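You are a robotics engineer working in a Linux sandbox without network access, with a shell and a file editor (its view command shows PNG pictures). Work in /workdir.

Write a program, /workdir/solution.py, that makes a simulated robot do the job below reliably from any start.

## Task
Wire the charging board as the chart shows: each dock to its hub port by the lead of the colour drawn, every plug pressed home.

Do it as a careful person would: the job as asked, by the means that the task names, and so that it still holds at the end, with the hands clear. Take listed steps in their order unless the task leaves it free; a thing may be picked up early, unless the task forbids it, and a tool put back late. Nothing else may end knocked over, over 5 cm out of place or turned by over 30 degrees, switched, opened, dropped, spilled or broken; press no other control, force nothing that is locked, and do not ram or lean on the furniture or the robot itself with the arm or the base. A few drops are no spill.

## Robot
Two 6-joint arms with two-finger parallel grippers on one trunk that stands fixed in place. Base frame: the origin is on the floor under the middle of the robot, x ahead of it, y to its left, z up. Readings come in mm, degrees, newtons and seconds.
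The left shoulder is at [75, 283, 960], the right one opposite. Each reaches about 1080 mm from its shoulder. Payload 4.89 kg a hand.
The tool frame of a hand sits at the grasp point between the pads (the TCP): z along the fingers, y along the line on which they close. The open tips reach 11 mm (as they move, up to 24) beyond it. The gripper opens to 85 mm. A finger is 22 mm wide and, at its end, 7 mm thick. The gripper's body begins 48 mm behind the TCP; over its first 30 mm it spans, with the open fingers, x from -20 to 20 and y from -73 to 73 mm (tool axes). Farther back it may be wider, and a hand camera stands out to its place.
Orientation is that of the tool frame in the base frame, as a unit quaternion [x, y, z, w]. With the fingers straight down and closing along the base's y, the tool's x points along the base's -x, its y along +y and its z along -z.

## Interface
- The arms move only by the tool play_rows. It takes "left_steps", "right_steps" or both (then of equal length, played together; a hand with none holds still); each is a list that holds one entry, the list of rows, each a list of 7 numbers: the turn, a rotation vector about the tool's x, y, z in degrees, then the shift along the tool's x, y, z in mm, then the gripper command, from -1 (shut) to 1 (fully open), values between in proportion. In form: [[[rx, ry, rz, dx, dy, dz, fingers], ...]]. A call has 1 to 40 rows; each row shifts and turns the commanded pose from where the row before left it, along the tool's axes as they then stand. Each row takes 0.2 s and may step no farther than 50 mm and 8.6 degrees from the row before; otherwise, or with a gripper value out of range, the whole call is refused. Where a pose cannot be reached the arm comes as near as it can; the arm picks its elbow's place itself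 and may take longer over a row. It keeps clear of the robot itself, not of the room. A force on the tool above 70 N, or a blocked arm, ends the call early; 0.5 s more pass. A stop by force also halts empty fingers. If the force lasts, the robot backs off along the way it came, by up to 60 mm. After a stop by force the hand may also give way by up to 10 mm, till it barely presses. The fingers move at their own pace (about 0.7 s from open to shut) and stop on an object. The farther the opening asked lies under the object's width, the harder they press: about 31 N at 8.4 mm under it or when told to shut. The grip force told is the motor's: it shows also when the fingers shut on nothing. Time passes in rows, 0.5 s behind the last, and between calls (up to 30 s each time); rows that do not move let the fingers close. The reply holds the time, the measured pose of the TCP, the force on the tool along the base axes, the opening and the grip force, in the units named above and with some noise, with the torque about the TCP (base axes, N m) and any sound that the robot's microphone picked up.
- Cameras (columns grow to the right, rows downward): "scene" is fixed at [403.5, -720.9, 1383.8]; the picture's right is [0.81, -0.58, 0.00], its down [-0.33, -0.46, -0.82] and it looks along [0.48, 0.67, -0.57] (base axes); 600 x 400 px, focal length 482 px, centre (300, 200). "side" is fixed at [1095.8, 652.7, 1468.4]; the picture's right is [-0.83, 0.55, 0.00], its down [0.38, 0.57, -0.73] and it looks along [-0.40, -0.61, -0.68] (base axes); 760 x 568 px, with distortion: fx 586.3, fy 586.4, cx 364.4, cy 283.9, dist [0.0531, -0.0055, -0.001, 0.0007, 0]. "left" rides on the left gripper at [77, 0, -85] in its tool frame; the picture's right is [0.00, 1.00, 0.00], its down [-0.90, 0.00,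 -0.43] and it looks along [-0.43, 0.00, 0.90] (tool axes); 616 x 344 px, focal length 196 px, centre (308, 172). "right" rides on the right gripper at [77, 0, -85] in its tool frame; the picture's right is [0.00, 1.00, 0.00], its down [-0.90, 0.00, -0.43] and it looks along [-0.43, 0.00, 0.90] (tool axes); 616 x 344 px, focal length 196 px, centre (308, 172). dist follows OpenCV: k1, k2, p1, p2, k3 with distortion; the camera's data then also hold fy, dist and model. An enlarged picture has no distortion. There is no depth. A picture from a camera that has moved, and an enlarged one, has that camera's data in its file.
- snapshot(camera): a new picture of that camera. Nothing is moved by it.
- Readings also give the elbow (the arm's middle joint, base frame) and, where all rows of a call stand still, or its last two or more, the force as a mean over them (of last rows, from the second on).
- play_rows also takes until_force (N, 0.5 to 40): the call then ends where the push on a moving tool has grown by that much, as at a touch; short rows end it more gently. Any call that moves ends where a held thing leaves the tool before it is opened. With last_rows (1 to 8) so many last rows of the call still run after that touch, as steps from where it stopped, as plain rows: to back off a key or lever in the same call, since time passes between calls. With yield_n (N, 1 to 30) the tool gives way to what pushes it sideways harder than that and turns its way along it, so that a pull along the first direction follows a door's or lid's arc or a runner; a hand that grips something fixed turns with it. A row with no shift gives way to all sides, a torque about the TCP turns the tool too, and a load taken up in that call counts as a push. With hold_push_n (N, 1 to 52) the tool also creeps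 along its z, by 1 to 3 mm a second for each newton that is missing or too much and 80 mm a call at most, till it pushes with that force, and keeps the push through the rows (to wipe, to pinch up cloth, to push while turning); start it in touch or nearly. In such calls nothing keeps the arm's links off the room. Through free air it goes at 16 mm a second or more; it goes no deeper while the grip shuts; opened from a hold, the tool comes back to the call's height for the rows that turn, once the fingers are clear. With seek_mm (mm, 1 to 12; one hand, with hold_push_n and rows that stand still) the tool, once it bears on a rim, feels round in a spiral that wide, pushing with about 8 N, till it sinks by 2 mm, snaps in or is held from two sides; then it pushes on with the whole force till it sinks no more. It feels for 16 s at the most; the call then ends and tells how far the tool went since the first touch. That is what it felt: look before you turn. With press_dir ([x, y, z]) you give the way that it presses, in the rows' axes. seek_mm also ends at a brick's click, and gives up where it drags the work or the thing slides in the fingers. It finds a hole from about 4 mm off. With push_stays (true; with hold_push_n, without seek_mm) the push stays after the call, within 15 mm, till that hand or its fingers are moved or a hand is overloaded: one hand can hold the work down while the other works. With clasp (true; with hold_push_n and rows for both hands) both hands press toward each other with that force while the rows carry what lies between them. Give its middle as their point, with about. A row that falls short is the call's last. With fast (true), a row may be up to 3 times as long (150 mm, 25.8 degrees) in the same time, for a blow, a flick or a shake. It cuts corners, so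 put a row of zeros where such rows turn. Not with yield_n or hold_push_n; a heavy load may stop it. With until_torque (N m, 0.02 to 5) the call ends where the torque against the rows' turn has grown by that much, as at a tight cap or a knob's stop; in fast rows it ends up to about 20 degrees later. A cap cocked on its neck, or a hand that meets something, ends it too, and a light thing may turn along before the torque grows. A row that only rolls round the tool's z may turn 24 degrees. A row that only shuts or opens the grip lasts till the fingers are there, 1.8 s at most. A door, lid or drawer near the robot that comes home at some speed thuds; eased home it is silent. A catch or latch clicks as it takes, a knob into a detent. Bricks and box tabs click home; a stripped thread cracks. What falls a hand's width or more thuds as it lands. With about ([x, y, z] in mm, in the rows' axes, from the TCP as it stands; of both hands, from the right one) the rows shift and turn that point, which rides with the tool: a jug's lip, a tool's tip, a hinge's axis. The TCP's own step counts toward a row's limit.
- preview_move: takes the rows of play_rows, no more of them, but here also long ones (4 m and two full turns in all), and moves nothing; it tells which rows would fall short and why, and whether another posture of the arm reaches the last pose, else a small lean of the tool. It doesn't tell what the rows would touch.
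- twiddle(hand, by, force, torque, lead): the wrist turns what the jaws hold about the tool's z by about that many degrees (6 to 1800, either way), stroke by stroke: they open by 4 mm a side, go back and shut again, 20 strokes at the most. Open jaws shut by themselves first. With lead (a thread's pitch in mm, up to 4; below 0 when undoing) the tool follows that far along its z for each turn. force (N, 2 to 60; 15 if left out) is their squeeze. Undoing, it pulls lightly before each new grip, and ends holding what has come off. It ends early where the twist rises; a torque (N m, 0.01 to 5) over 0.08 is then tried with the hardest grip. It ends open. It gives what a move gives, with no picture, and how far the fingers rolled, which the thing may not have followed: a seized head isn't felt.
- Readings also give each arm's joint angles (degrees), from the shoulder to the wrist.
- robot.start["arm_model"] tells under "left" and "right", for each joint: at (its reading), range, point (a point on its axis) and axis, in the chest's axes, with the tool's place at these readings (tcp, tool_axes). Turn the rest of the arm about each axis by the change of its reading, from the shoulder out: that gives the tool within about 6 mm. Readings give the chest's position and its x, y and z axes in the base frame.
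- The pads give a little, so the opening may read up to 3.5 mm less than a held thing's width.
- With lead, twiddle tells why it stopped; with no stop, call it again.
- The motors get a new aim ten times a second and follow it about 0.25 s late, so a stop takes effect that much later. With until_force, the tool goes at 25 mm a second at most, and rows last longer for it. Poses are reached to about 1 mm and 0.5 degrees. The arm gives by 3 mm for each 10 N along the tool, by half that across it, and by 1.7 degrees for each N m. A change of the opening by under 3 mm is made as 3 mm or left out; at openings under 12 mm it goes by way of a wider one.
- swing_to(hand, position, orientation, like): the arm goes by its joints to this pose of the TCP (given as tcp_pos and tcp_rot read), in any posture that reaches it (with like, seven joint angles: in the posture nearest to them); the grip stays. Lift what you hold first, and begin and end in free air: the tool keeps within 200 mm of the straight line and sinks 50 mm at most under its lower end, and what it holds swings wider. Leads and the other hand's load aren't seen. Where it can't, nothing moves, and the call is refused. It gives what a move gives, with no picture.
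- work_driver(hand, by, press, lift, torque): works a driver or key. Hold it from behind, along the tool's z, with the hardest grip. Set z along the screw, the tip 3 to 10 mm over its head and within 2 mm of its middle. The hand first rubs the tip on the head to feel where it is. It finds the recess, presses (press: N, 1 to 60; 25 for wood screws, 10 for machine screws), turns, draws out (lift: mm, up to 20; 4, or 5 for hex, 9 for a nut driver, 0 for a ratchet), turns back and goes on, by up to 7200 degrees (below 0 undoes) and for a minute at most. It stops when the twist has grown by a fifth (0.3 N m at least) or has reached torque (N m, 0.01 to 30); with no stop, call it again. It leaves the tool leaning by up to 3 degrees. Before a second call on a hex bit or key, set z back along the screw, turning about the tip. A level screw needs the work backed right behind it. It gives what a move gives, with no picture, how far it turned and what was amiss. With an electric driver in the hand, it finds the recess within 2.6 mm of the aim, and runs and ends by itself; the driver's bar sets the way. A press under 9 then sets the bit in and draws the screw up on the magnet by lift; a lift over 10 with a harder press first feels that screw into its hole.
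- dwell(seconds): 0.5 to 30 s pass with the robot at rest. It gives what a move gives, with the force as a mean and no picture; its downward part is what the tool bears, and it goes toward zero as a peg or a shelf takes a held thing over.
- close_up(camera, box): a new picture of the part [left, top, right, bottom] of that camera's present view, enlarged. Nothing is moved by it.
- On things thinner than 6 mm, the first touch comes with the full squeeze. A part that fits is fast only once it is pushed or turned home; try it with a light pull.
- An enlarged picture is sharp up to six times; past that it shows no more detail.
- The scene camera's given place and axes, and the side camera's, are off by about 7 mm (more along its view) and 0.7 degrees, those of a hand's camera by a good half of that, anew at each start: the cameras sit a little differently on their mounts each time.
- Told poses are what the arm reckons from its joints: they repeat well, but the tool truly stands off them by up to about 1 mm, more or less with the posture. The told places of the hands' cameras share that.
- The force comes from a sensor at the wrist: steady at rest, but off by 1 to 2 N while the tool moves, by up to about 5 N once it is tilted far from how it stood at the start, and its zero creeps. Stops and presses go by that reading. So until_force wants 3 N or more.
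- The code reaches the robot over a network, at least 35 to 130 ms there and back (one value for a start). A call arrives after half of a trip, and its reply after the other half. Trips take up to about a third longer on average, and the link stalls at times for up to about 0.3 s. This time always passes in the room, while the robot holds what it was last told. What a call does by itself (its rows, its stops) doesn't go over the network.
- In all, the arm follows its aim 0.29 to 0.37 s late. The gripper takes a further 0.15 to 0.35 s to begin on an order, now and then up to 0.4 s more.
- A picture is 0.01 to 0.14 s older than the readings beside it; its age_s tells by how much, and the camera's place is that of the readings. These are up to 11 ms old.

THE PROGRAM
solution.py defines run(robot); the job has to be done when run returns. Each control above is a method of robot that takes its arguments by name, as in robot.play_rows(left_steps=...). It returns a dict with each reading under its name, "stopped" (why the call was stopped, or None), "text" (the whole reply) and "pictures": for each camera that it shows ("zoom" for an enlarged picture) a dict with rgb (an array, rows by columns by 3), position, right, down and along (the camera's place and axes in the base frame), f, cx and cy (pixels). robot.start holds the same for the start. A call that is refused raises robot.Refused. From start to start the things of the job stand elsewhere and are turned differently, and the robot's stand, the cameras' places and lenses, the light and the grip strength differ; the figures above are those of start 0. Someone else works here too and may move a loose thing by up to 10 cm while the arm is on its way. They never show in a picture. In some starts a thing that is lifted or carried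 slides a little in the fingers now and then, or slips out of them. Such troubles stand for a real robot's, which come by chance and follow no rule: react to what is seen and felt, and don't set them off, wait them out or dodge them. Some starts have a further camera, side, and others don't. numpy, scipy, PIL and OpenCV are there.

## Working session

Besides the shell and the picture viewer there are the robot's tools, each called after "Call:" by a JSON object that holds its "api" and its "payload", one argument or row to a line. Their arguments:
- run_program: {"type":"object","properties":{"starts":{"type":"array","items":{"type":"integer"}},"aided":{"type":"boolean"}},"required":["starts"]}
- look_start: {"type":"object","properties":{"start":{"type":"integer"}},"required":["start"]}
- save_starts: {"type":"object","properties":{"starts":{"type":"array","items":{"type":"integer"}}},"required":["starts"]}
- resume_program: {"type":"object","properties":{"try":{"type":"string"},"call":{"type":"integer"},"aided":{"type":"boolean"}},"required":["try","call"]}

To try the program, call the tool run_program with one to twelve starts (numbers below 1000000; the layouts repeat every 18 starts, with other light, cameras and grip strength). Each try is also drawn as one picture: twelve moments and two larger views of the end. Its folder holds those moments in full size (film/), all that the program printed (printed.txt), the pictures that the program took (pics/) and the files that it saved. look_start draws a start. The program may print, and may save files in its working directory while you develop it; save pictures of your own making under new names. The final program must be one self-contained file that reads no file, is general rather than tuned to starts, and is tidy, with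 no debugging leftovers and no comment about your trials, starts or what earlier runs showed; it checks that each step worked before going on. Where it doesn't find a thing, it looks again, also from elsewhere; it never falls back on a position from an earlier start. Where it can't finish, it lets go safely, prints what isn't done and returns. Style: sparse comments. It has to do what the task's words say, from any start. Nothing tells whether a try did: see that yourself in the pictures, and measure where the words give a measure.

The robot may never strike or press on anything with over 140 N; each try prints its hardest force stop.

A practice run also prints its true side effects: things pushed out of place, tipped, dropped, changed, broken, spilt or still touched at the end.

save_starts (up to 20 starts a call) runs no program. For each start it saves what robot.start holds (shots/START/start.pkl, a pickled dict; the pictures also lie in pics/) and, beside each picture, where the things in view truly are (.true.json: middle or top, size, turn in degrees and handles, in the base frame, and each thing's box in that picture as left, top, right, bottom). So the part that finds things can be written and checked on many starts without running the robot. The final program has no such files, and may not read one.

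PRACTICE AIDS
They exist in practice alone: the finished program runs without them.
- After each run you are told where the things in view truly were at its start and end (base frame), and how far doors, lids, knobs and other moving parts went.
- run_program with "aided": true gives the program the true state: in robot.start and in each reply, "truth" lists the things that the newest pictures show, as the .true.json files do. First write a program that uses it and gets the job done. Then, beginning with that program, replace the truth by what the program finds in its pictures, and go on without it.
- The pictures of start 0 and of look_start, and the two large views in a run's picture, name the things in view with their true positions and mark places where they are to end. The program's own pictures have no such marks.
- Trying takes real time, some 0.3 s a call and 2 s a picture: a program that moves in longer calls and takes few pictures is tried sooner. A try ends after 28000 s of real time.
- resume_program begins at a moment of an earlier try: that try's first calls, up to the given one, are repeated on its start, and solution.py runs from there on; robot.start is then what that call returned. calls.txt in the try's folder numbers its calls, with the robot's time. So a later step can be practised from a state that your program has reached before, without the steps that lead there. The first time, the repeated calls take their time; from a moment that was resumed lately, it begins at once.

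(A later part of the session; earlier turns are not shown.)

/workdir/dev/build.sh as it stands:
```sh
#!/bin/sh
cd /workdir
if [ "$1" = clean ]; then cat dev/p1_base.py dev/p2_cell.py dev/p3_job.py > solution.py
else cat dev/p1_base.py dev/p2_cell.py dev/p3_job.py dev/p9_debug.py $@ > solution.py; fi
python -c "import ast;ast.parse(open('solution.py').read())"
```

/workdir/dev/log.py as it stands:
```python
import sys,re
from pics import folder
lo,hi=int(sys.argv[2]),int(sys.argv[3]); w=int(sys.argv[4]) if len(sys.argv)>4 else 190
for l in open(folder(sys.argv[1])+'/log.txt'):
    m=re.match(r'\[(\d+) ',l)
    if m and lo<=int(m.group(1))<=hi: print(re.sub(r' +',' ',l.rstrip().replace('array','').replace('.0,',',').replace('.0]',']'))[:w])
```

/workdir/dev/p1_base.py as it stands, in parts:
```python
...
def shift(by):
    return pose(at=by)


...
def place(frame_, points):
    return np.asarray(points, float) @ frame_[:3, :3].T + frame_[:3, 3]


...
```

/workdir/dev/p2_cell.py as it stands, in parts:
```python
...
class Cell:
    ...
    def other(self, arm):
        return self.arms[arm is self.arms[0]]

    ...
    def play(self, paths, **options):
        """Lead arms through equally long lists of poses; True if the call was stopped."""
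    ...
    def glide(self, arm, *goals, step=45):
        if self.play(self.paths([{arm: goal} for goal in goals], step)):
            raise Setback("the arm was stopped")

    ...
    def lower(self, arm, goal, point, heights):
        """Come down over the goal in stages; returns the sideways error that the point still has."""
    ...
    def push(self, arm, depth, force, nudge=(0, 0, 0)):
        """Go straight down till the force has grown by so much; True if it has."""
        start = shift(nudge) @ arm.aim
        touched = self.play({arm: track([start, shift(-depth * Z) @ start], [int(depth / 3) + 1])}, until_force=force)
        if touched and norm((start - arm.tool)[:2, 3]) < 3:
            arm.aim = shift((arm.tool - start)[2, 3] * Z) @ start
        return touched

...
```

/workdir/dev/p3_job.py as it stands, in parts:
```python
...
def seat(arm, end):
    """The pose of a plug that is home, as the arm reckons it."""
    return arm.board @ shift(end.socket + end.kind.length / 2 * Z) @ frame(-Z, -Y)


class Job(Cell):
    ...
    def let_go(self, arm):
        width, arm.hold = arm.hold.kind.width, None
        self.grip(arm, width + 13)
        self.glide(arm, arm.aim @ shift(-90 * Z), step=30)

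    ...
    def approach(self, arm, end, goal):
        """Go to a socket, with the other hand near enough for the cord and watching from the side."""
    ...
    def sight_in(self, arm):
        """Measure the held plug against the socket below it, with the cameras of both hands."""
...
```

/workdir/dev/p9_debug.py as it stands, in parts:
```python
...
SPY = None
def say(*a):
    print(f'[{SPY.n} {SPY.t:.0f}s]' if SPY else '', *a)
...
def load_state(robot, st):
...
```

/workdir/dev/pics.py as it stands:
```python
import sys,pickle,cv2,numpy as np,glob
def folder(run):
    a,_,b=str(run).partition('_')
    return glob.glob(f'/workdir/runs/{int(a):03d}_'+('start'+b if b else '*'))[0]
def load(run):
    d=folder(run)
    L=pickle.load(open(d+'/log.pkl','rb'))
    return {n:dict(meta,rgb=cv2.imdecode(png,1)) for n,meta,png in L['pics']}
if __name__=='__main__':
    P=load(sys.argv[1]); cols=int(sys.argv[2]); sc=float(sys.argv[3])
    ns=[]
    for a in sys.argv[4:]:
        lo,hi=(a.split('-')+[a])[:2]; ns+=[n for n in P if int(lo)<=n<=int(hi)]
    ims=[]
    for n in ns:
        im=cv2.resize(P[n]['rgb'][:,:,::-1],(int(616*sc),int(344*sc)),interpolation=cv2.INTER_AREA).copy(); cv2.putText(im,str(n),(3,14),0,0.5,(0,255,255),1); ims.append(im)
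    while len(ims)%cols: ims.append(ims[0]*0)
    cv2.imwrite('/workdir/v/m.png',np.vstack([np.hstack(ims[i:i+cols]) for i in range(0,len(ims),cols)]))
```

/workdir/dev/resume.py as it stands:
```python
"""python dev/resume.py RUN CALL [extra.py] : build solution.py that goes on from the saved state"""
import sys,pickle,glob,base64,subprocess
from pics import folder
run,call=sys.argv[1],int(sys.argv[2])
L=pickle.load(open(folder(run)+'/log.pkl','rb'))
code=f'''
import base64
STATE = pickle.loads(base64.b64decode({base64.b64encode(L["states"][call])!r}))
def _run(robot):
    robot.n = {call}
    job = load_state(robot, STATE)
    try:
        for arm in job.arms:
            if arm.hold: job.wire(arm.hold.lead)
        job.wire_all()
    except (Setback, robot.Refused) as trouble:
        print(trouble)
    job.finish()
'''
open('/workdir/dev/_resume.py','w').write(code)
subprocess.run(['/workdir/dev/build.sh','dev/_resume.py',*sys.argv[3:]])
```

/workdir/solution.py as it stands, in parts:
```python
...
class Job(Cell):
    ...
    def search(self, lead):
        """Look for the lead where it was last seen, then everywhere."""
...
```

View /workdir/v/m.png

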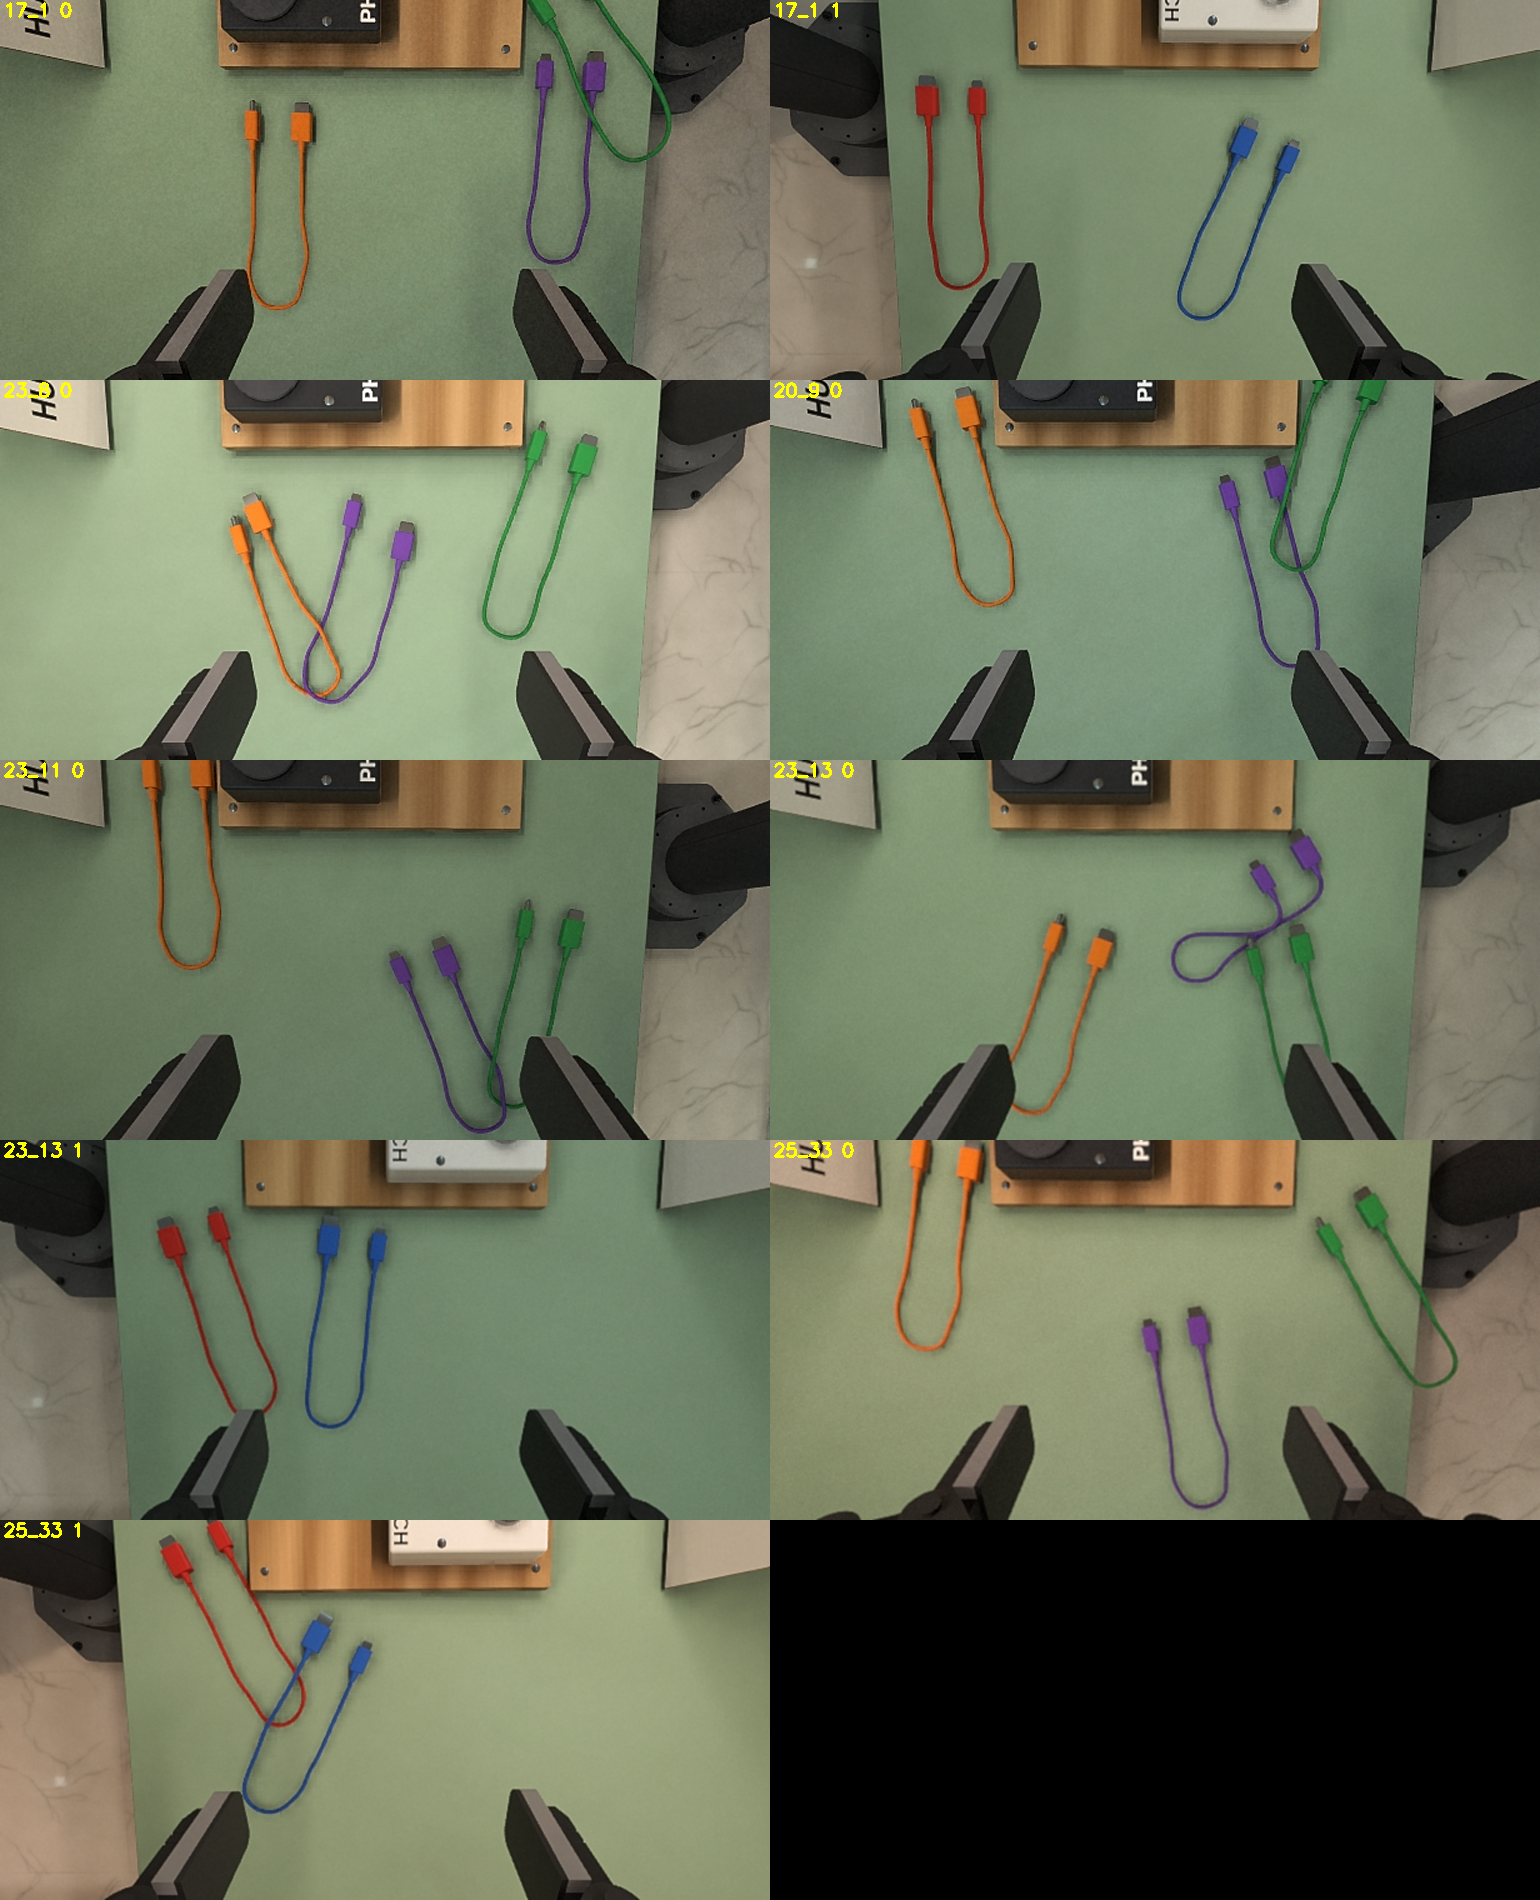

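```bash
cd /workdir && grep -l seek_mm runs/*/solution.py | tr '\n' ' '; echo; python - <<'E'
import glob,re
import numpy as np
rows=[]
for f in sorted(glob.glob('runs/0[12][0-9]_*/log.txt')):
    if int(f[5:8])<17: continue
    L=open(f,errors='ignore').read().split('\n')
    cur=None
    for l in L:
        m=re.search(r'== (\w+) *(\w*) *(\w*)',l)
        if m:
            if cur and cur['p']: rows.append(cur)
            cur=dict(f=f[5:-8],what=m.group(1),arm=m.group(2),col=m.group(3),p=[],fit=[],n=l.split()[0][1:],sock='') if m.group(1) in('plug_in','press_again') else None
        if not cur: continue
        m=re.search(r'socket \[(.*?)\] off',l)
        if m: cur['sock']='hub' if float(m.group(1).split()[0])==0 else 'dock'
        m=re.search(r'fit 2 .*score ([\d.]+)',l)
        if m: cur['fit'].append(float(m.group(1)))
        if 'heard: snap' in l: cur['p'].append('SNAP')
        m=re.search(r'push (\d+) (\w+).*tip \[(.*?)\]',l)
        if m:
            t=np.array(m.group(3).split(),float); cur['p'].append(f'{m.group(1)}:{t[2]:.1f}')
    if cur and cur['p']: rows.append(cur)
print(len(rows))
good=[r for r in rows if len(r['p'])==3 and r['p'][1]=='SNAP']
print('first go',len(good),'of which on rim at 11N',sum(float(r['p'][0].split(':')[1])>-1.8 for r in good))
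print('rim:',[(r['f'],r['sock'],r['col'],r['arm'][:1],r['p'][0],r['fit']) for r in good if float(r['p'][0].split(':')[1])>-1.8])
print('scores',np.percentile([r['fit'][0] for r in good if r['fit']],[5,25,50,75]))
for r in rows:
    if r not in good: print(r['f'],r['n'],r['what'],r['arm'],r['col'],r['sock'],r['fit'],' '.join(r['p'])[:150])
E
```

```text
172
first go 163 of which on rim at 11N 24
rim: [('017_start1', 'dock', 'orange', 'r', '11:0.1', [0.74]), ('017_start2', 'hub', 'red', 'r', '11:-0.7', [0.87]), ('017_start2', 'dock', 'blue', 'l', '11:0.2', [0.57]), ('017_start2', 'dock', 'green', 'l', '11:-1.6', [0.52]), ('017_start3', 'dock', 'green', 'r', '11:0.3', [0.45]), ('017_start4', 'dock', 'green', 'r', '11:0.1', [0.56]), ('017_start4', 'dock', 'orange', 'r', '11:-1.0', [0.4]), ('020_start5', 'dock', 'orange', 'r', '11:0.2', [0.0]), ('023_start11', 'hub', 'purple', 'l', '11:-0.8', [0.63]), ('023_start11', 'hub', 'green', 'l', '11:-0.2', [0.52]), ('023_start13', 'dock', 'blue', 'l', '11:-1.6', [0.41]), ('023_start13', 'dock', 'green', 'r', '11:0.4', [0.75]), ('023_start8', 'dock', 'green', 'r', '11:-0.8', [0.56]), ('023_start8', 'dock', 'purple', 'r', '11:-1.4', [0.67]), ('025_start24', 'dock', 'orange', 'r', '11:0.3', [0.0]), ('025_start25', 'dock', 'blue', 'r', '11:-1.4', [0.87]), ('025_start25', 'dock', 'green', 'r', '11:1.0', [0.66]), ('025_start28', 'dock', 'blue', 'l', '11:0.3', [0.73]), ('025_start28', 'dock', 'green', 'r', '11:0.2', [0.64]), ('025_start30', 'dock', 'green', 'r', '11:0.7', [0.6]), ('025_start30', 'hub', 'green', 'l', '11:-0.0', [0.6]), ('025_start32', 'hub', 'blue', 'l', '11:0.4', [0.53]), ('025_start32', 'dock', 'orange', 'r', '11:0.9', [0.66]), ('025_start33', 'dock', 'purple', 'r', '11:-1.1', [0.0])]
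scores [0.    0.625 0.74  0.86 ]
017_start2 258 press_again green   [] 22:-8.6 28:-8.6
023_start11 88 plug_in left blue dock [0.74] 11:-1.2 22:-2.8 SNAP 28:-7.0
025_start24 44 plug_in left red dock [0.49, 0.35, 0.33] 11:0.5 22:-1.3 28:-1.8 11:-1.7 22:-1.7 11:-1.8 11:-0.8 11:-0.9 11:-1.2 11:-1.0 11:-0.9
025_start24 138 plug_in right purple dock [0.69, 0.82] 11:-0.8 22:-1.2 11:-0.4 22:-4.2 SNAP 28:-7.2
025_start30 44 plug_in left red dock [0.63] 11:-1.1 22:-4.1 28:-6.7 34:-14.5
025_start30 370 plug_in left green hub [0.6, 0.13] 11:0.5 22:-0.3 28:-2.2 34:-11.1
025_start32 86 plug_in right purple dock [0.23, 0.24, 0.25] 11:-4.0 22:-3.9 11:-3.7 22:-3.7 11:-3.7 22:-3.7 11:-3.9 22:-3.9 11:-3.2 22:-3.2 11:-3.6 22:-3.6 11:-3.6 22:-3.6 11:-3.6 22:-3.6
025_start32 298 plug_in left orange hub [0.46, 0.22] 11:0.1 22:-0.7 28:-2.7 34:-5.5
025_start33 258 press_again red   [] 22:-9.3 28:-11.8 34:-12.2
```

```bash
cd /workdir && python dev/log.py 25_25 30 70 150 | grep -a "==\|open\|fit 2"; cat > dev/x_seek.py <<'E'
def seek_test(job, arm, offsets):
    hold = arm.hold
    end, home = hold.end, seat(arm, hold.end)
    hover = shift((end.kind.metal + 14) * Z) @ home
    job.approach(arm, end, hover @ inv(hold.grip))
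    for probe, width, force in offsets:
        job.glide(arm, hover @ inv(hold.grip), step=15)
        job.sight_in(arm)
        touch = shift([*probe, end.kind.metal]) @ home @ inv(hold.grip)
        job.push(arm, 22, 5, 0.7 * job.lower(arm, touch, hold.tip, [9, 4]))
        t0 = SPY.t
        job.play({arm: [arm.aim] * 2}, hold_push_n=force, seek_mm=width, press_dir=[float(v) for v in -arm.aim[2, :3]])
        say('SEEK', probe, width, 'took', SPY.t - t0, 'tip', place(inv(arm.board) @ arm.tool, hold.tip) - end.socket)
        say(' | '.join(l for l in job.heard.splitlines() if not any(k in l for k in ('joint', 'elbow', 'chest', 'right_' if arm.name == 'left' else 'left_'))))
        arm.aim = arm.tool
        if force > 17: break
        job.glide(arm, shift(18 * Z) @ arm.aim, step=5)
    job.let_go(arm)

def _run(robot):
    robot.n = 44
    job = load_state(robot, STATE)
    dock = next(a for a in job.arms if a.hold.end is a.hold.lead.dock)
    hub = job.other(dock)
    seek_test(job, dock, [((2.5, 0), 4, 10), ((-2.5, 0), 4, 10), ((0, 2.5), 4, 10), ((1.6, -1.6), 4, 22)])
    seek_test(job, hub, [((2.5, 0), 4, 10), ((-2.5, 0), 4, 10), ((0, -2.5), 4, 10), ((-1.6, 1.6), 4, 22)])
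E
python dev/resume.py 25_25 44 dev/x_seek.py
```

```text
[33 68s] right open 16.8 23.0 grip [-5.67 -0.38 24.26] slant 35.1 front 9.4 fit True
[34 71s] == take_hanging right red
[44 92s] left open 14.8 23.0 grip [ 2.2 -0.88 21.06] slant 34.6 front 7.4 fit True
[44 92s] == plug_in left red
[48 114s] fit 2 red 13 moved [ 0.91 -1.04 0.49 -0.01 4.78 0.19] score 0.73 cov 1.00 [763.36 102.45 815.2 ] tilt 4.7 []
[48 114s] left open 14.8 22.5 grip [ 3.12 0.16 21.52] slant 29.8 front 6.1 fit True
[54 122s] == plug_in right red
[58 128s] fit 2 red 17 moved [-1.31 -0.6 -0.18 0. 0.53 0.16] score 0.95 cov 1.00 [663.69 -16.65 821.15] tilt 0.7 []
[58 128s] right open 17.2 23.1 grip [-6.57 0.22 23.29] slant 34.5 front 10.5 fit True
[64 137s] == pick_up purple
[69 147s] pick hub cost 0.0 slant 35 open 28.9 width 17 roll 0.00 tool [110.27 -55.48 0. ]
```

```bash
cd /workdir && python dev/log.py 25_28 30 70 150 | grep -a "==\|open\|fit 2";  python dev/resume.py 25_28 44 dev/x_seek.py
```

```text
[33 76s] right open 16.6 39.1 grip [-5.48 -0.31 24.86] slant 35.1 front 8.8 fit True
[34 79s] == take_hanging right red
[44 101s] left open 13.1 38.6 grip [ 5.19 -1.16 17.82] slant 35.0 front 8.4 fit True
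[44 101s] == plug_in left red
[48 122s] fit 2 red 13 moved [-0.05 -0.53 0.12 -0. 2.74 -0.08] score 0.78 cov 1.00 [715.15 149.63 815.97] tilt 2.6 []
[48 122s] left open 13.1 39.4 grip [ 5.25 -0.63 17.7 ] slant 32.2 front 8.4 fit True
[54 132s] == plug_in right red
[58 138s] fit 2 red 17 moved [-1.09 -0.58 -0.84 0.01 -0.52 0.07] score 0.92 cov 1.00 [615.6 32.31 820.97] tilt 0.7 []
[58 138s] right open 16.6 38.6 grip [-6.79 0.27 24.46] slant 35.6 front 10.0 fit True
[64 148s] == pick_up purple
[69 159s] pick hub cost 0.0 slant 35 open 28.9 width 17 roll 0.00 tool [ 83.32 -54.59 0. ]
```

Call:
{"api": "resume_program", "payload": {
  "try": "025_start28",
  "call": 44
}}

```text
start 28: the program ran to its end; ended at 274 s after 69 calls; force stops 0; side effects: none; picture: runs/026_start28/film.png
truly, at the start (base frame, mm): red lead middle [483.0, -349.0, 742.0]; red plug middle [509.0, -255.0, 744.0], turned -28.0 degrees; red plug middle [546.0, -275.0, 744.0], turned -28.0 degrees; green lead middle [545.0, 370.0, 742.0]; green plug middle [493.0, 287.0, 744.0], turned 160.0 degrees; green plug middle [532.0, 273.0, 745.0], turned 160.0 degrees; blue lead middle [662.0, -381.0, 742.0]; blue plug middle [690.0, -287.0, 744.0], turned -30.0 degrees; blue plug middle [726.0, -308.0, 744.0], turned -30.0 degrees; orange lead middle [778.0, 319.0, 742.0]; orange plug middle [763.0, 222.0, 744.0], turned -177.0 degrees; orange plug middle [805.0, 224.0, 745.0], turned -177.0 degrees; purple lead middle [644.0, 333.0, 742.0]; purple plug middle [612.0, 241.0, 744.0], turned 174.0 degrees; purple plug middle [654.0, 236.0, 744.0], turned 174.0 degrees
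truly, at the end (base frame, mm): red lead middle [698.0, 56.0, 847.0]; red plug middle [614.0, 32.0, 796.0], turned 90.0 degrees; red plug middle [715.0, 149.0, 797.0], turned -89.0 degrees; green lead middle [545.0, 370.0, 742.0]; green plug middle [493.0, 287.0, 744.0], turned 160.0 degrees; green plug middle [532.0, 273.0, 745.0], turned 160.0 degrees; blue lead middle [662.0, -381.0, 742.0]; blue plug middle [690.0, -287.0, 744.0], turned -30.0 degrees; blue plug middle [726.0, -308.0, 744.0], turned -30.0 degrees; orange lead middle [778.0, 319.0, 742.0]; orange plug middle [763.0, 222.0, 744.0], turned -177.0 degrees; orange plug middle [805.0, 224.0, 745.0], turned -177.0 degrees; purple lead middle [644.0, 333.0, 742.0]; purple plug middle [612.0, 241.0, 744.0], turned 174.0 degrees; purple plug middle [654.0, 236.0, 744.0], turned 174.0 degrees
[52 135s]    STOP stopped in row 2 (left hand): it sank and bears again, or is held from two sides; the commanded pose is now the 
[60 155s]    STOP stopped in row 2 (left hand): it sank and bears again, or is held from two sides; the commanded pose is now the 
[68 173s]    STOP stopped in row 2 (left hand): it sank and bears again, or is held from two sides; the commanded pose is now the 
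[76 189s]    STOP stopped in row 2 (left hand): it sank and bears again, or is held from two sides; the commanded pose is now the 
[94 238s]    STOP stopped in row 2 (right hand): it sank and bears again, or is held from two sides; the commanded pose is now the
[102 258s]    STOP stopped in row 2 (right hand): it sank and bears again, or is held from two sides; the commanded pose is now th
[110 271s]    STOP stopped in row 2 (right hand): it sank and bears again, or is held from two sides; the commanded pose is now th
[113 274s] END pics 17 cpu 2
```

```bash
cd /workdir && python dev/log.py 26 44 120 420 | grep -av "socket \[\|STOP"
```

```text
[48 122s] fit 2 red 13 moved [ 0.08 -0.63 0.15 0. 3.81 -0.04] score 0.84 cov 1.00 [715.43 149.89 816.04] tilt 3.7 []
[48 122s] left open 13.1 39.1 grip [ 5.35 -0.53 17.8 ] slant 31.2 front 8.2 fit True
[51 126s] push 5 True nudge [-0.51 -0.23 0. ] tool [710.7 149.5 819.9] err [-0.48 0.53 0. ] F [-1.8, -1.6, -1.8] tip [0.86 0.04 0.08]
[52 135s] SEEK (2.5, 0) 4 took 8.799999999999997 tip [ 0.89 0.29 -3.3 ]
[52 135s] time: 135.0 | left_tcp_pos: [709.9, 150, 816.4] | left_tcp_rot: [-0.006, 0.96, -0.004, 0.281] | left_wrist_force: [-0.1, -0.9, -1] | left_mean force: [-2.16, -0.53, 5.89] | left_ft_torque: [0.12, -0.22, 0.07] | left_opening: 13.1 | left_gripper_force: 38.3 | the left tool went since the first touch: [-0.9, 0.6, -2] | stopped in row 2 (left hand): it sank and bears again, or is held from two sides; the comma
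[56 138s] fit 2 red 13 moved [0.02 0.05 0.3 0. 2.6 0.05] score 0.73 cov 1.00 [713.83 148.55 816.67] tilt 2.4 []
[56 138s] left open 13.1 38.5 grip [ 5.61 -0.58 17.66] slant 28.6 front 8.1 fit True
[59 142s] push 5 True nudge [ 0.12 0.08 -0. ] tool [708.9 149.3 819.5] err [-0.23 -0.24 0. ] F [-0.7, -0.6, 0.2] tip [-2.27 -0.32 -0.54]
[60 155s] SEEK (-2.5, 0) 4 took 13.299999999999983 tip [ 1.61 0.3 -3.44]
[60 155s] time: 155.2 | left_tcp_pos: [711.8, 149.8, 816.5] | left_tcp_rot: [-0.008, 0.966, 0, 0.258] | left_wrist_force: [0.8, -1.3, 1.1] | left_mean force: [-0.75, -1.31, 6.67] | left_ft_torque: [0.16, -0.18, 0.09] | left_opening: 12.8 | left_gripper_force: 39.0 | the left tool went since the first touch: [3.3, 0.4, -3] | stopped in row 2 (left hand): it sank and bears again, or is held from two sides; the commande
[64 158s] fit 2 red 13 moved [0.06 0.12 0.28 0.01 0.75 0.06] score 0.60 cov 1.00 [714.36 149.17 817.43] tilt 0.6 []
[64 158s] left open 12.8 39.3 grip [ 5.89 -0.7 17.58] slant 27.8 front 8.1 fit True
[67 162s] push 5 True nudge [-0.09 0.05 -0. ] tool [711.6 152.2 819.2] err [-0.15 -0.28 0. ] F [-0.6, -1.3, 0] tip [-0.09 2.53 -0.94]
[68 173s] SEEK (0, 2.5) 4 took 11.100000000000023 tip [ 1.45 0.32 -3.06]
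[68 173s] time: 173.3 | left_tcp_pos: [712.4, 150.4, 817] | left_tcp_rot: [0.005, 0.969, -0.008, 0.249] | left_wrist_force: [0, -0.9, 0.5] | left_mean force: [-0.05, -1.73, 6.59] | left_ft_torque: [0.05, -0.26, 0.04] | left_opening: 12.8 | left_gripper_force: 38.8 | the left tool went since the first touch: [0.9, -1.7, -2.2] | stopped in row 2 (left hand): it sank and bears again, or is held from two sides; the comma
[72 176s] fit 2 red 13 moved [-0.42 -0.13 -0.05 -0. 1.12 0.04] score 0.65 cov 1.00 [714.64 148.86 816.73] tilt 1.2 []
[72 176s] left open 12.8 38.8 grip [ 5.65 -0.57 17.23] slant 26.7 front 8.5 fit True
[75 180s] push 5 True nudge [0.14 0.16 0. ] tool [713.1 147.6 819.4] err [-0.2 -0.01 0. ] F [-0.2, -1, -0.3] tip [ 1.32 -1.82 -0.36]
[76 189s] ~ heard: snap
[76 189s] SEEK (1.6, -1.6) 4 took 8.700000000000017 tip [ 1.45 -0.18 -6.13]
[76 189s] time: 188.8 | left_tcp_pos: [712.2, 150.3, 813.5] | left_tcp_rot: [-0.004, 0.969, -0.014, 0.246] | left_wrist_force: [-0.2, -1.1, -0.8] | left_mean force: [-1.57, -0.51, 7.09] | left_ft_torque: [0.18, -0.19, 0.11] | left_opening: 12.8 | left_gripper_force: 38.5 | the left tool went since the first touch: [-0.8, 2.8, -5.8] | heard: snap | stopped in row 2 (left hand): it sank and bears again, or is held from
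[82 198s] fit 2 red 17 moved [-1.44 -0.48 -0.66 0.02 -0.68 0.03] score 0.88 cov 1.00 [616.12 32.55 821.64] tilt 0.5 []
[82 198s] right open 16.6 38.5 grip [-6.84 0.17 24.07] slant 35.8 front 10.4 fit True
[85 202s] push 5 True nudge [-0.35 -0.04 0. ] tool [596.7 32.9 821.1] err [-0.59 -0.39 0. ] F [-2.7, 0.5, 0.7] tip [ 1.53 0.44 -0.48]
[86 220s] SEEK (2.5, 0) 4 took 17.80000000000001 tip [-0.76 0.33 -4.3 ]
[86 220s] time: 219.9 | right_tcp_pos: [592.1, 31.6, 815.9] | right_tcp_rot: [-0.007, 0.941, 0.011, 0.34] | right_wrist_force: [9.2, -4.7, 8.8] | right_mean force: [-0.41, -0.1, 7.09] | right_ft_torque: [-0.28, -0.48, -0.18] | right_opening: 17.3 | right_gripper_force: 38.2 | the right tool went since the first touch: [-4.4, -0.8, -3.7]
[90 223s] fit 2 red 17 moved [-0.18 -0.08 -0.81 0.01 4.77 0.12] score 0.91 cov 1.00 [615.63 32.92 820.15] tilt 4.8 []
[90 223s] right open 17.3 38.7 grip [-7.61 0.25 24.39] slant 31.0 front 9.2 fit True
[93 227s] push 5 True nudge [ 0.46 0.37 -0. ] tool [593.4 32.6 823.3] err [-0.37 0.53 0. ] F [0.2, 0.9, 1.3] tip [-2.55 0.35 0.13]
[94 238s] SEEK (-2.5, 0) 4 took 11.100000000000023 tip [-1.08 -0.11 -4.41]
[94 238s] time: 237.8 | right_tcp_pos: [593.6, 31.9, 818.1] | right_tcp_rot: [0.005, 0.959, 0.004, 0.282] | right_wrist_force: [-0.3, 1.5, 1.3] | right_mean force: [-0.57, 0.41, 8.04] | right_ft_torque: [-0.1, -0.07, 0.02] | right_opening: 16.6 | right_gripper_force: 38.8 | the right tool went since the first touch: [0.5, -0.7, -5.1] | stopped in row 2 (right hand): it sank and bears again, or is held from two sides;
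[98 240s] fit 2 red 17 moved [-0.06 -0.46 -0.31 0.01 3.36 -0. ] score 0.95 cov 1.00 [614.64 32.24 820.2 ] tilt 3.5 []
[98 240s] right open 16.6 38.5 grip [-7.91 0.71 24.51] slant 27.6 front 8.3 fit True
[101 245s] push 5 True nudge [ 0.24 -0.56 0. ] tool [596.4 29.1 823.9] err [-0.37 -0.4 0. ] F [0.1, 0.7, 1.2] tip [-0.06 -2.88 -0.23]
[102 258s] SEEK (0, -2.5) 4 took 13.299999999999983 tip [-0.36 0.08 -4.38]
[102 258s] time: 257.9 | right_tcp_pos: [596, 31.9, 819.7] | right_tcp_rot: [0.021, 0.97, 0.004, 0.241] | right_wrist_force: [0.4, 0.7, 1.3] | right_mean force: [-0.99, -0.8, 8.09] | right_ft_torque: [-0.01, -0.11, 0.06] | right_opening: 16.6 | right_gripper_force: 38.4 | the right tool went since the first touch: [-0.3, 2.9, -4.3] | stopped in row 2 (right hand): it sank and bears again, or is held from two sides; t
[106 261s] fit 2 red 17 moved [-0.12 -0.02 0.27 0.01 1.91 -0.03] score 0.96 cov 1.00 [614.54 32. 820.6 ] tilt 1.7 []
[106 261s] right open 16.6 38.9 grip [-7.73 0.72 24.28] slant 25.7 front 7.9 fit True
[109 265s] push 5 True nudge [ 0.06 -0.03 -0. ] tool [597. 32.9 823.7] err [ 0.53 -0.5 0. ] F [0.4, 0.4, 1.3] tip [-0.49 1.08 -0.97]
[110 271s] ~ heard: snap
[110 271s] SEEK (-1.6, 1.6) 4 took 6.0 tip [-0.16 0.17 -9.37]
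[110 271s] time: 270.9 | right_tcp_pos: [595.8, 32.1, 814.6] | right_tcp_rot: [0.004, 0.971, -0.001, 0.241] | right_wrist_force: [0.6, 0.4, 2.8] | right_mean force: [-1.33, -1.47, 9.48] | right_ft_torque: [-0.07, -0.02, -0.01] | right_opening: 16.6 | right_gripper_force: 39.1 | the right tool went since the first touch: [-1, -0.9, -9] | heard: snap | stopped in row 2 (right hand): it sank and bears again, or is held 
[113 274s] END pics 17 cpu 2
```

```bash
cd /workdir && grep -ah "truly, at the end" runs/025_start25/* 2>/dev/null | head -2; ls runs/025_start25 runs/025_start25/pics | head -20; python - <<'E'
import sys; sys.path.insert(0,'dev')
from pics import load
import cv2,numpy as np
ims=[]
for run in ('25_25','25_28','23_8','23_13','23_11','25_24'):
    P=load(run); im=P[max(P)]['rgb'][:,:,::-1]; print(im.shape); ims.append(cv2.resize(im,(750,500)))
cv2.imwrite('v/m.png',np.vstack([np.hstack(ims[i:i+2]) for i in range(0,6,2)]))
E
```

```text
runs/025_start25:
calls.txt
film
film.png
log.pkl
log.txt
pics
printed.txt
solution.py

runs/025_start25/pics:
000_left.json
000_left.png
000_right.json
000_right.png
000_scene.json
000_scene.png
000_side.json
000_side.png
003_zoom.json
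(400, 600, 3)
(400, 600, 3)
(400, 600, 3)
(400, 600, 3)
(400, 600, 3)
(400, 600, 3)
```

View /workdir/v/m.png

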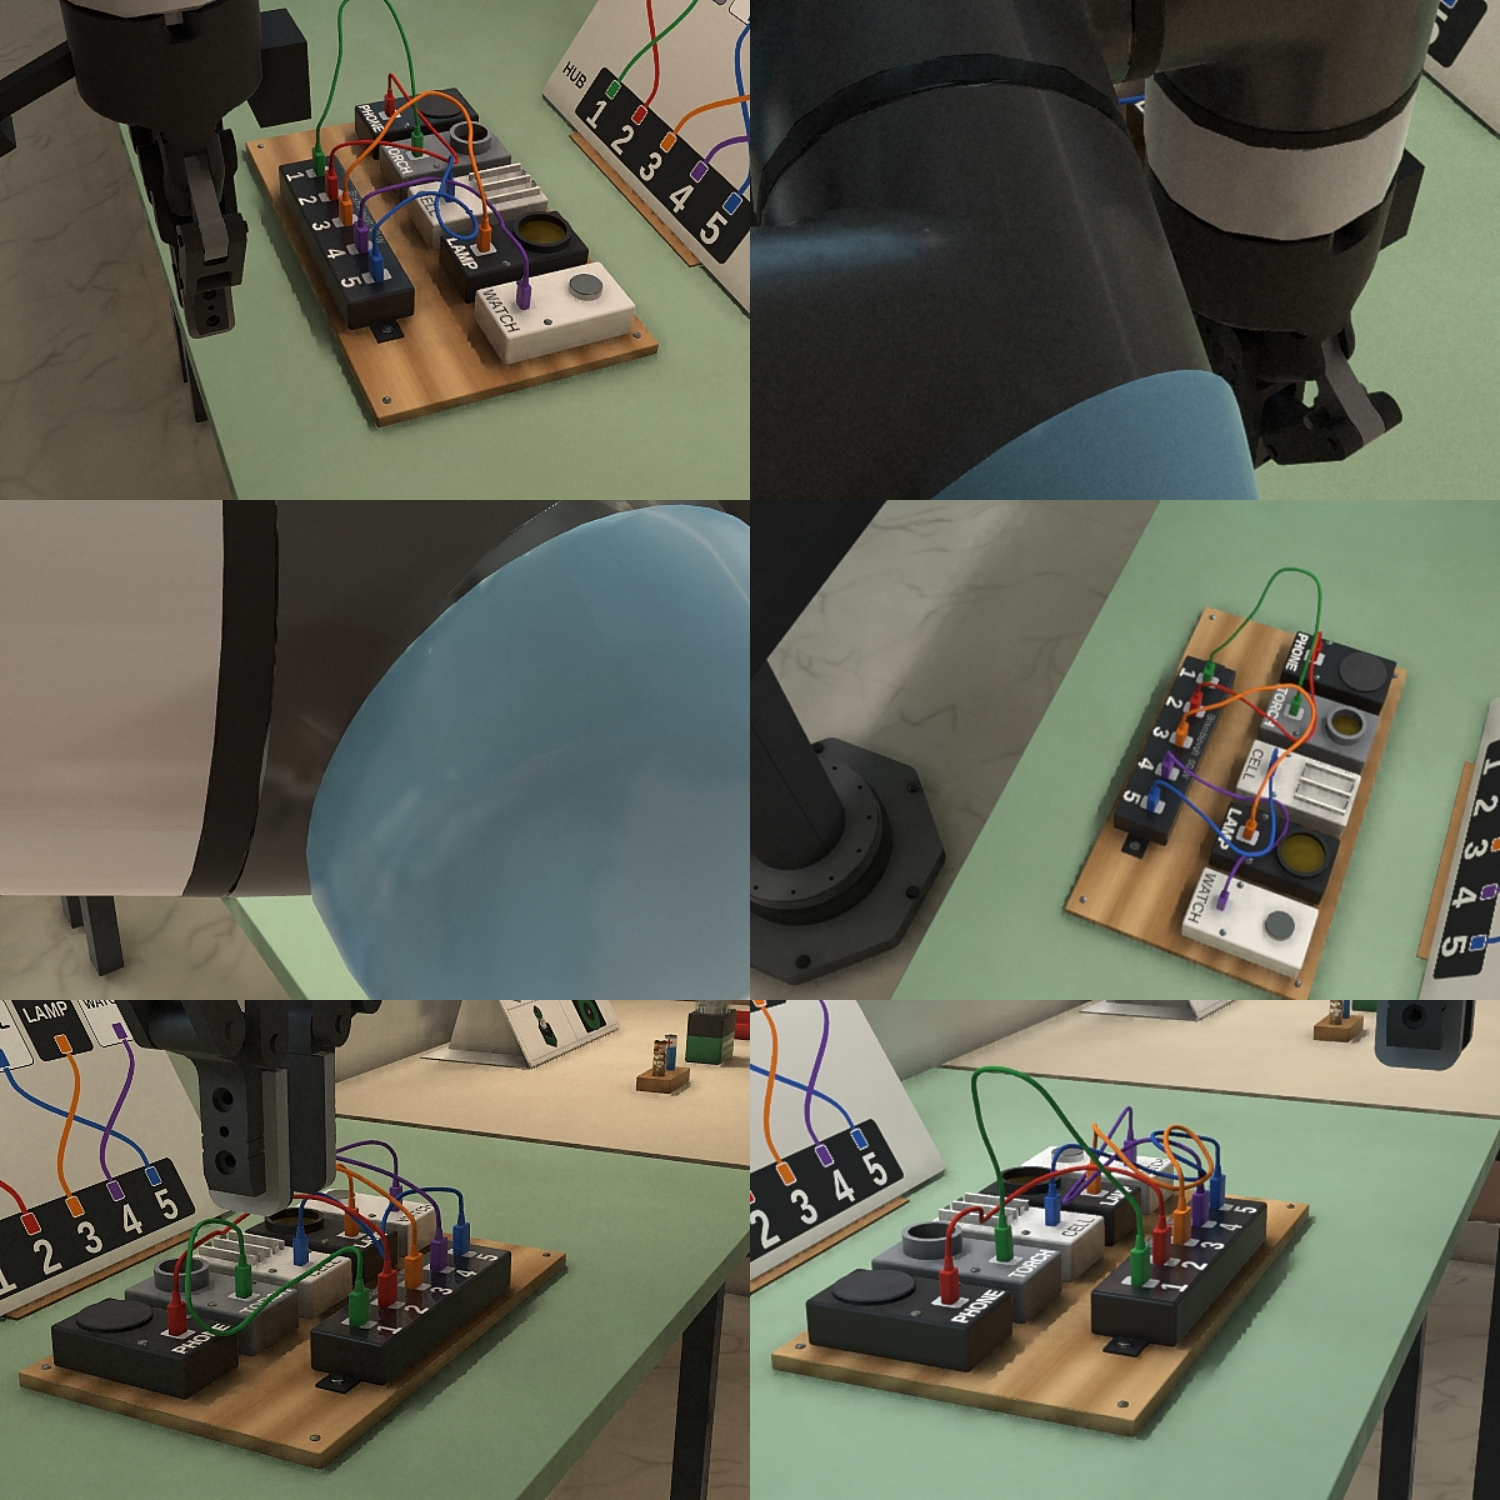

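```bash
cd /workdir && grep -ah "reach\|refused" runs/025_start3*/log.txt | cut -c1-260 | head; echo; grep -a "not where it was\|left the fingers\|left the tool" runs/0*/log.txt | cut -c1-150; echo; python - <<'E'
import glob,re
import numpy as np
M=[]
for f in sorted(glob.glob('runs/0[12][0-9]_*/log.txt')):
    if int(f[5:8])<17: continue
    big=[]
    for l in open(f,errors='ignore'):
        m=re.search(r'\[(\d+) .*fit 2 (\w+) (\d+) moved \[(.*?)\] score ([\d.]+)',l)
        if m and float(m.group(5))>0.45:
            x=np.array(m.group(4).split(),float); M.append([int(m.group(3)),*x])
            if abs(x[0])>2 or abs(x[2])>2.6 or abs(x[4])>5: big.append((m.group(1),m.group(3),x[[0,2,4]].round(1).tolist()))
    if big: print(f[5:-8],big)
M=np.array(M)
for k in (17,13,11): 
    s=M[M[:,0]==k]; print(k,len(s),'mean',s[:,1:].mean(0).round(2),'sd',s[:,1:].std(0).round(2))
E
cat dev/t32.py
```

```text
[478 1056s]    ~ left hand out of reach, approached as far as the arm can: row 9 (row 9: the arm would meet the robot's body; short by 16.0 mm and 5.0 degrees)
[480 1057s]    ~ left hand out of reach, approached as far as the arm can: row 1 (row 1: the arm would meet the robot's body; short by 9.0 mm and 1.0 degrees)
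[483 1061s]    ~ left hand out of reach, approached as far as the arm can: row 1 (row 1: the arm would meet the robot's body; short by 40.0 mm and 0.0 degrees)
[527 1185s]    ~ left hand out of reach, approached as far as the arm can: row 18 (row 18: the arm would meet the robot's body; short by 5.0 mm and 5.0 degrees)
[536 1207s]    ~ left hand out of reach, approached as far as the arm can: row 17 (row 17: the arm would meet the robot's body; short by 5.0 mm and 4.0 degrees)
[545 1229s]    ~ left hand out of reach, approached as far as the arm can: row 16 (row 16: the arm would meet the robot's body; short by 10.0 mm and 7.0 degrees)
[547 1230s]    ~ left hand out of reach, approached as far as the arm can: row 1 (row 1: the arm would meet the robot's body; short by 6.0 mm and 6.0 degrees)
[550 1234s]    ~ left hand out of reach, approached as far as the arm can: row 1 (row 1: the arm would meet the robot's body; short by 36.0 mm and 0.0 degrees)
[492 1036s]    ~ left hand out of reach, approached as far as the arm can: row 20 (row 20: the arm would meet the robot's body; short by 11.0 mm and 2.0 degrees)
[492 1036s] !! setback a move was refused: row 1 steps farther than a row can; nothing moved

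runs/010_start0/log.txt:[142 244s] !! setback the green plug is not where it was
runs/010_start0/log.txt:the green plug is not where it was
runs/015_start0/log.txt:[323 528s] !! setback the blue plug is not where it was
runs/015_start0/log.txt:the blue plug is not where it was
runs/017_start2/log.txt:[287 481s] !! setback the green plug is not where it was
runs/017_start2/log.txt:the green plug is not where it was
runs/017_start2/log.txt:[324 550s] !! setback the green plug is not where it was
runs/017_start2/log.txt:the green plug is not where it was
runs/020_start8/log.txt:[153 314s] !! setback the purple plug is not where it was
runs/020_start8/log.txt:the purple plug is not where it was
runs/020_start8/log.txt:[160 330s] !! setback the purple plug is not where it was
runs/020_start8/log.txt:the purple plug is not where it was
runs/020_start8/log.txt:[167 347s] !! setback the purple plug is not where it was
runs/020_start8/log.txt:the purple plug is not where it was
runs/020_start8/log.txt:[174 364s] !! setback the purple plug is not where it was
runs/020_start8/log.txt:the purple plug is not where it was
runs/020_start8/log.txt:[181 381s] !! setback the purple plug is not where it was
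runs/020_start8/log.txt:the purple plug is not where it was
runs/020_start8/log.txt:[188 397s] !! setback the purple plug is not where it was
runs/020_start8/log.txt:the purple plug is not where it was
runs/020_start8/log.txt:[246 523s] !! setback the purple plug is not where it was
runs/020_start8/log.txt:the purple plug is not where it was
runs/020_start8/log.txt:[253 540s] !! setback the purple plug is not where it was
runs/020_start8/log.txt:the purple plug is not where it was
runs/020_start8/log.txt:[260 557s] !! setback the purple plug is not where it was
runs/020_start8/log.txt:the purple plug is not where it was
runs/023_start11/log.txt:[323 648s] !! setback the green plug is not where it was
runs/023_start11/log.txt:the green plug is not where it was
runs/025_start28/log.txt:[127 290s] !! setback the blue plug is not where it was
runs/025_start28/log.txt:the blue plug is not where it was
runs/025_start30/log.txt:[61 140s]    STOP stopped in row 1 (left hand): the held thing left the tool; the commanded pose is now the measured one
runs/025_start30/log.txt:[468 1032s] !! setback the blue plug is not where it was
runs/025_start30/log.txt:the blue plug is not where it was
runs/025_start30/log.txt:[528 1185s] !! setback the blue plug is not where it was
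runs/025_start30/log.txt:the blue plug is not where it was
runs/025_start30/log.txt:[537 1207s] !! setback the blue plug is not where it was
runs/025_start30/log.txt:the blue plug is not where it was
runs/025_start32/log.txt:[141 299s] !! setback the purple plug is not where it was
runs/025_start32/log.txt:the purple plug is not where it was
runs/025_start32/log.txt:[150 320s] !! setback the purple plug is not where it was
runs/025_start32/log.txt:the purple plug is not where it was
runs/025_start32/log.txt:[223 488s] !! setback a plug has left the fingers
runs/025_start32/log.txt:a plug has left the fingers

017_start1 [('129', '10', [-0.4, 3.1, -2.9]), ('180', '17', [0.3, 0.4, -5.9])]
017_start4 [('57', '17', [-0.3, 0.2, -5.3])]
020_start5 [('180', '17', [1.4, -2.9, -0.2])]
020_start8 [('129', '11', [1.9, -0.2, -5.1]), ('213', '10', [0.5, -1.6, 5.5])]
020_start9 [('47', '13', [0.4, -1.6, 6.1]), ('98', '17', [0.3, -0.4, -6.2]), ('129', '11', [2.3, 0.8, -8.1])]
023_start11 [('60', '17', [1.2, 1.6, -6.1]), ('103', '17', [0.2, 1.0, -11.7])]
023_start8 [('48', '13', [0.7, 0.3, 5.1]), ('100', '17', [0.4, 0.1, -7.7]), ('184', '17', [2.1, 0.4, -7.6])]
025_start24 [('142', '13', [0.3, -0.6, 6.2]), ('160', '17', [2.1, 2.2, -10.4]), ('374', '17', [1.6, 2.2, -6.0])]
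025_start30 [('48', '13', [0.5, -2.6, 9.3]), ('239', '17', [2.1, -1.0, 2.8])]
025_start32 [('48', '13', [2.4, -0.8, 3.1])]
025_start33 [('90', '13', [-0.8, -3.1, -1.2]), ('108', '13', [-2.2, 3.9, -2.8])]
17 86 mean [ 0.36 -0.    0.2  -0.   -1.15  0.02] sd [0.93 0.71 0.97 0.02 2.79 0.14]
13 52 mean [ 0.11 -0.34  0.22 -0.    1.42  0.  ] sd [0.65 0.66 1.22 0.02 2.34 0.12]
11 21 mean [ 0.28  0.05  0.3  -0.   -0.35 -0.05] sd [0.81 0.63 0.75 0.   2.8  0.11]
exec(open('/workdir/dev/h.py').read())
class R: pass
B=pickle.load(open('/workdir/dev/boards.pkl','rb'))
class Dry(Job):
    def play(s,paths,**o):
        for a,p in paths.items(): a.aim=a.tool=p[-1]
        return False
CH={'red':(1,0,FLAT_PLUG),'green':(0,1,ROUND_PLUG),'blue':(4,2,FLAT_PLUG),'orange':(2,3,ROUND_PLUG),'purple':(3,4,FLAT_PLUG)}
from multiprocessing import Pool
def one(i):
    r=R(); r.start=pickle.load(open(f'shots/{i}/start.pkl','rb'))
    J=Dry(r); J.blocks=BLOCKS; J.board=B[i]; out=[]
    for col,(p,d,k) in CH.items():
      for holder in J.arms:
        for first in (0,1):
          for slant,tyaw in ((35,20),(35,65),(35,110),(76,65)):
            lead=Lead(col,End(HUB_PLUG,PORTS[p]),End(k,DOCKS[d])); taker=J.other(holder)
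            for a in J.arms: a.hold=None; a.board=J.board; a.spread=0
            e=lead.ends[first]; o=lead.opposite(e)
            holder.hold=Hold(lead,e,e.kind,inv(grasp(e.kind,slant,True)))
            holder.aim=holder.tool=J.hang_pose(holder)
            plug=shift(J.handover)@turn(Z,tyaw*taker.side)@frame(-Z,-Y)
            taker.aim=taker.tool=plug@grasp(o.kind,35); taker.hold=Hold(lead,o,o.kind,inv(grasp(o.kind,35)))
            stage='start'
            try:
                if J.gap({a:a.aim for a in J.arms})<10: out.append((col,holder.name,first,slant,tyaw,'gap'))
                if slant>50:
                    stage='swap'; J.let_hang(holder); continue
                da=next(a for a in J.arms if a.hold.end is lead.dock); ha=J.other(da)
                stage='dock'; J.approach(da,lead.dock,shift(22*Z)@seat(da,lead.dock)@inv(da.hold.grip))
                save=[(a,a.aim,a.hold) for a in J.arms]
                if tyaw==65:
                    for g in J.arms:
                        stage='hang '+g.name; J.let_hang(g)
                        for a,t,h in save: a.aim=a.tool=t; a.hold=h; a.spread=0
                da.aim=da.tool=seat(da,lead.dock)@inv(da.hold.grip); lead.dock.state=HOME; J.let_go(da)
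                stage='hub'; J.approach(ha,lead.hub,shift(22*Z)@seat(ha,lead.hub)@inv(ha.hold.grip))
            except Setback as ex: out.append((col,holder.name,first,slant,tyaw,stage,str(ex)[:8]))
    return i,out
with Pool(2) as P:
    for i,out in P.map(one,[0,2,6,11]): print(i,B[i][:2,3],len(out),out[:8])
```

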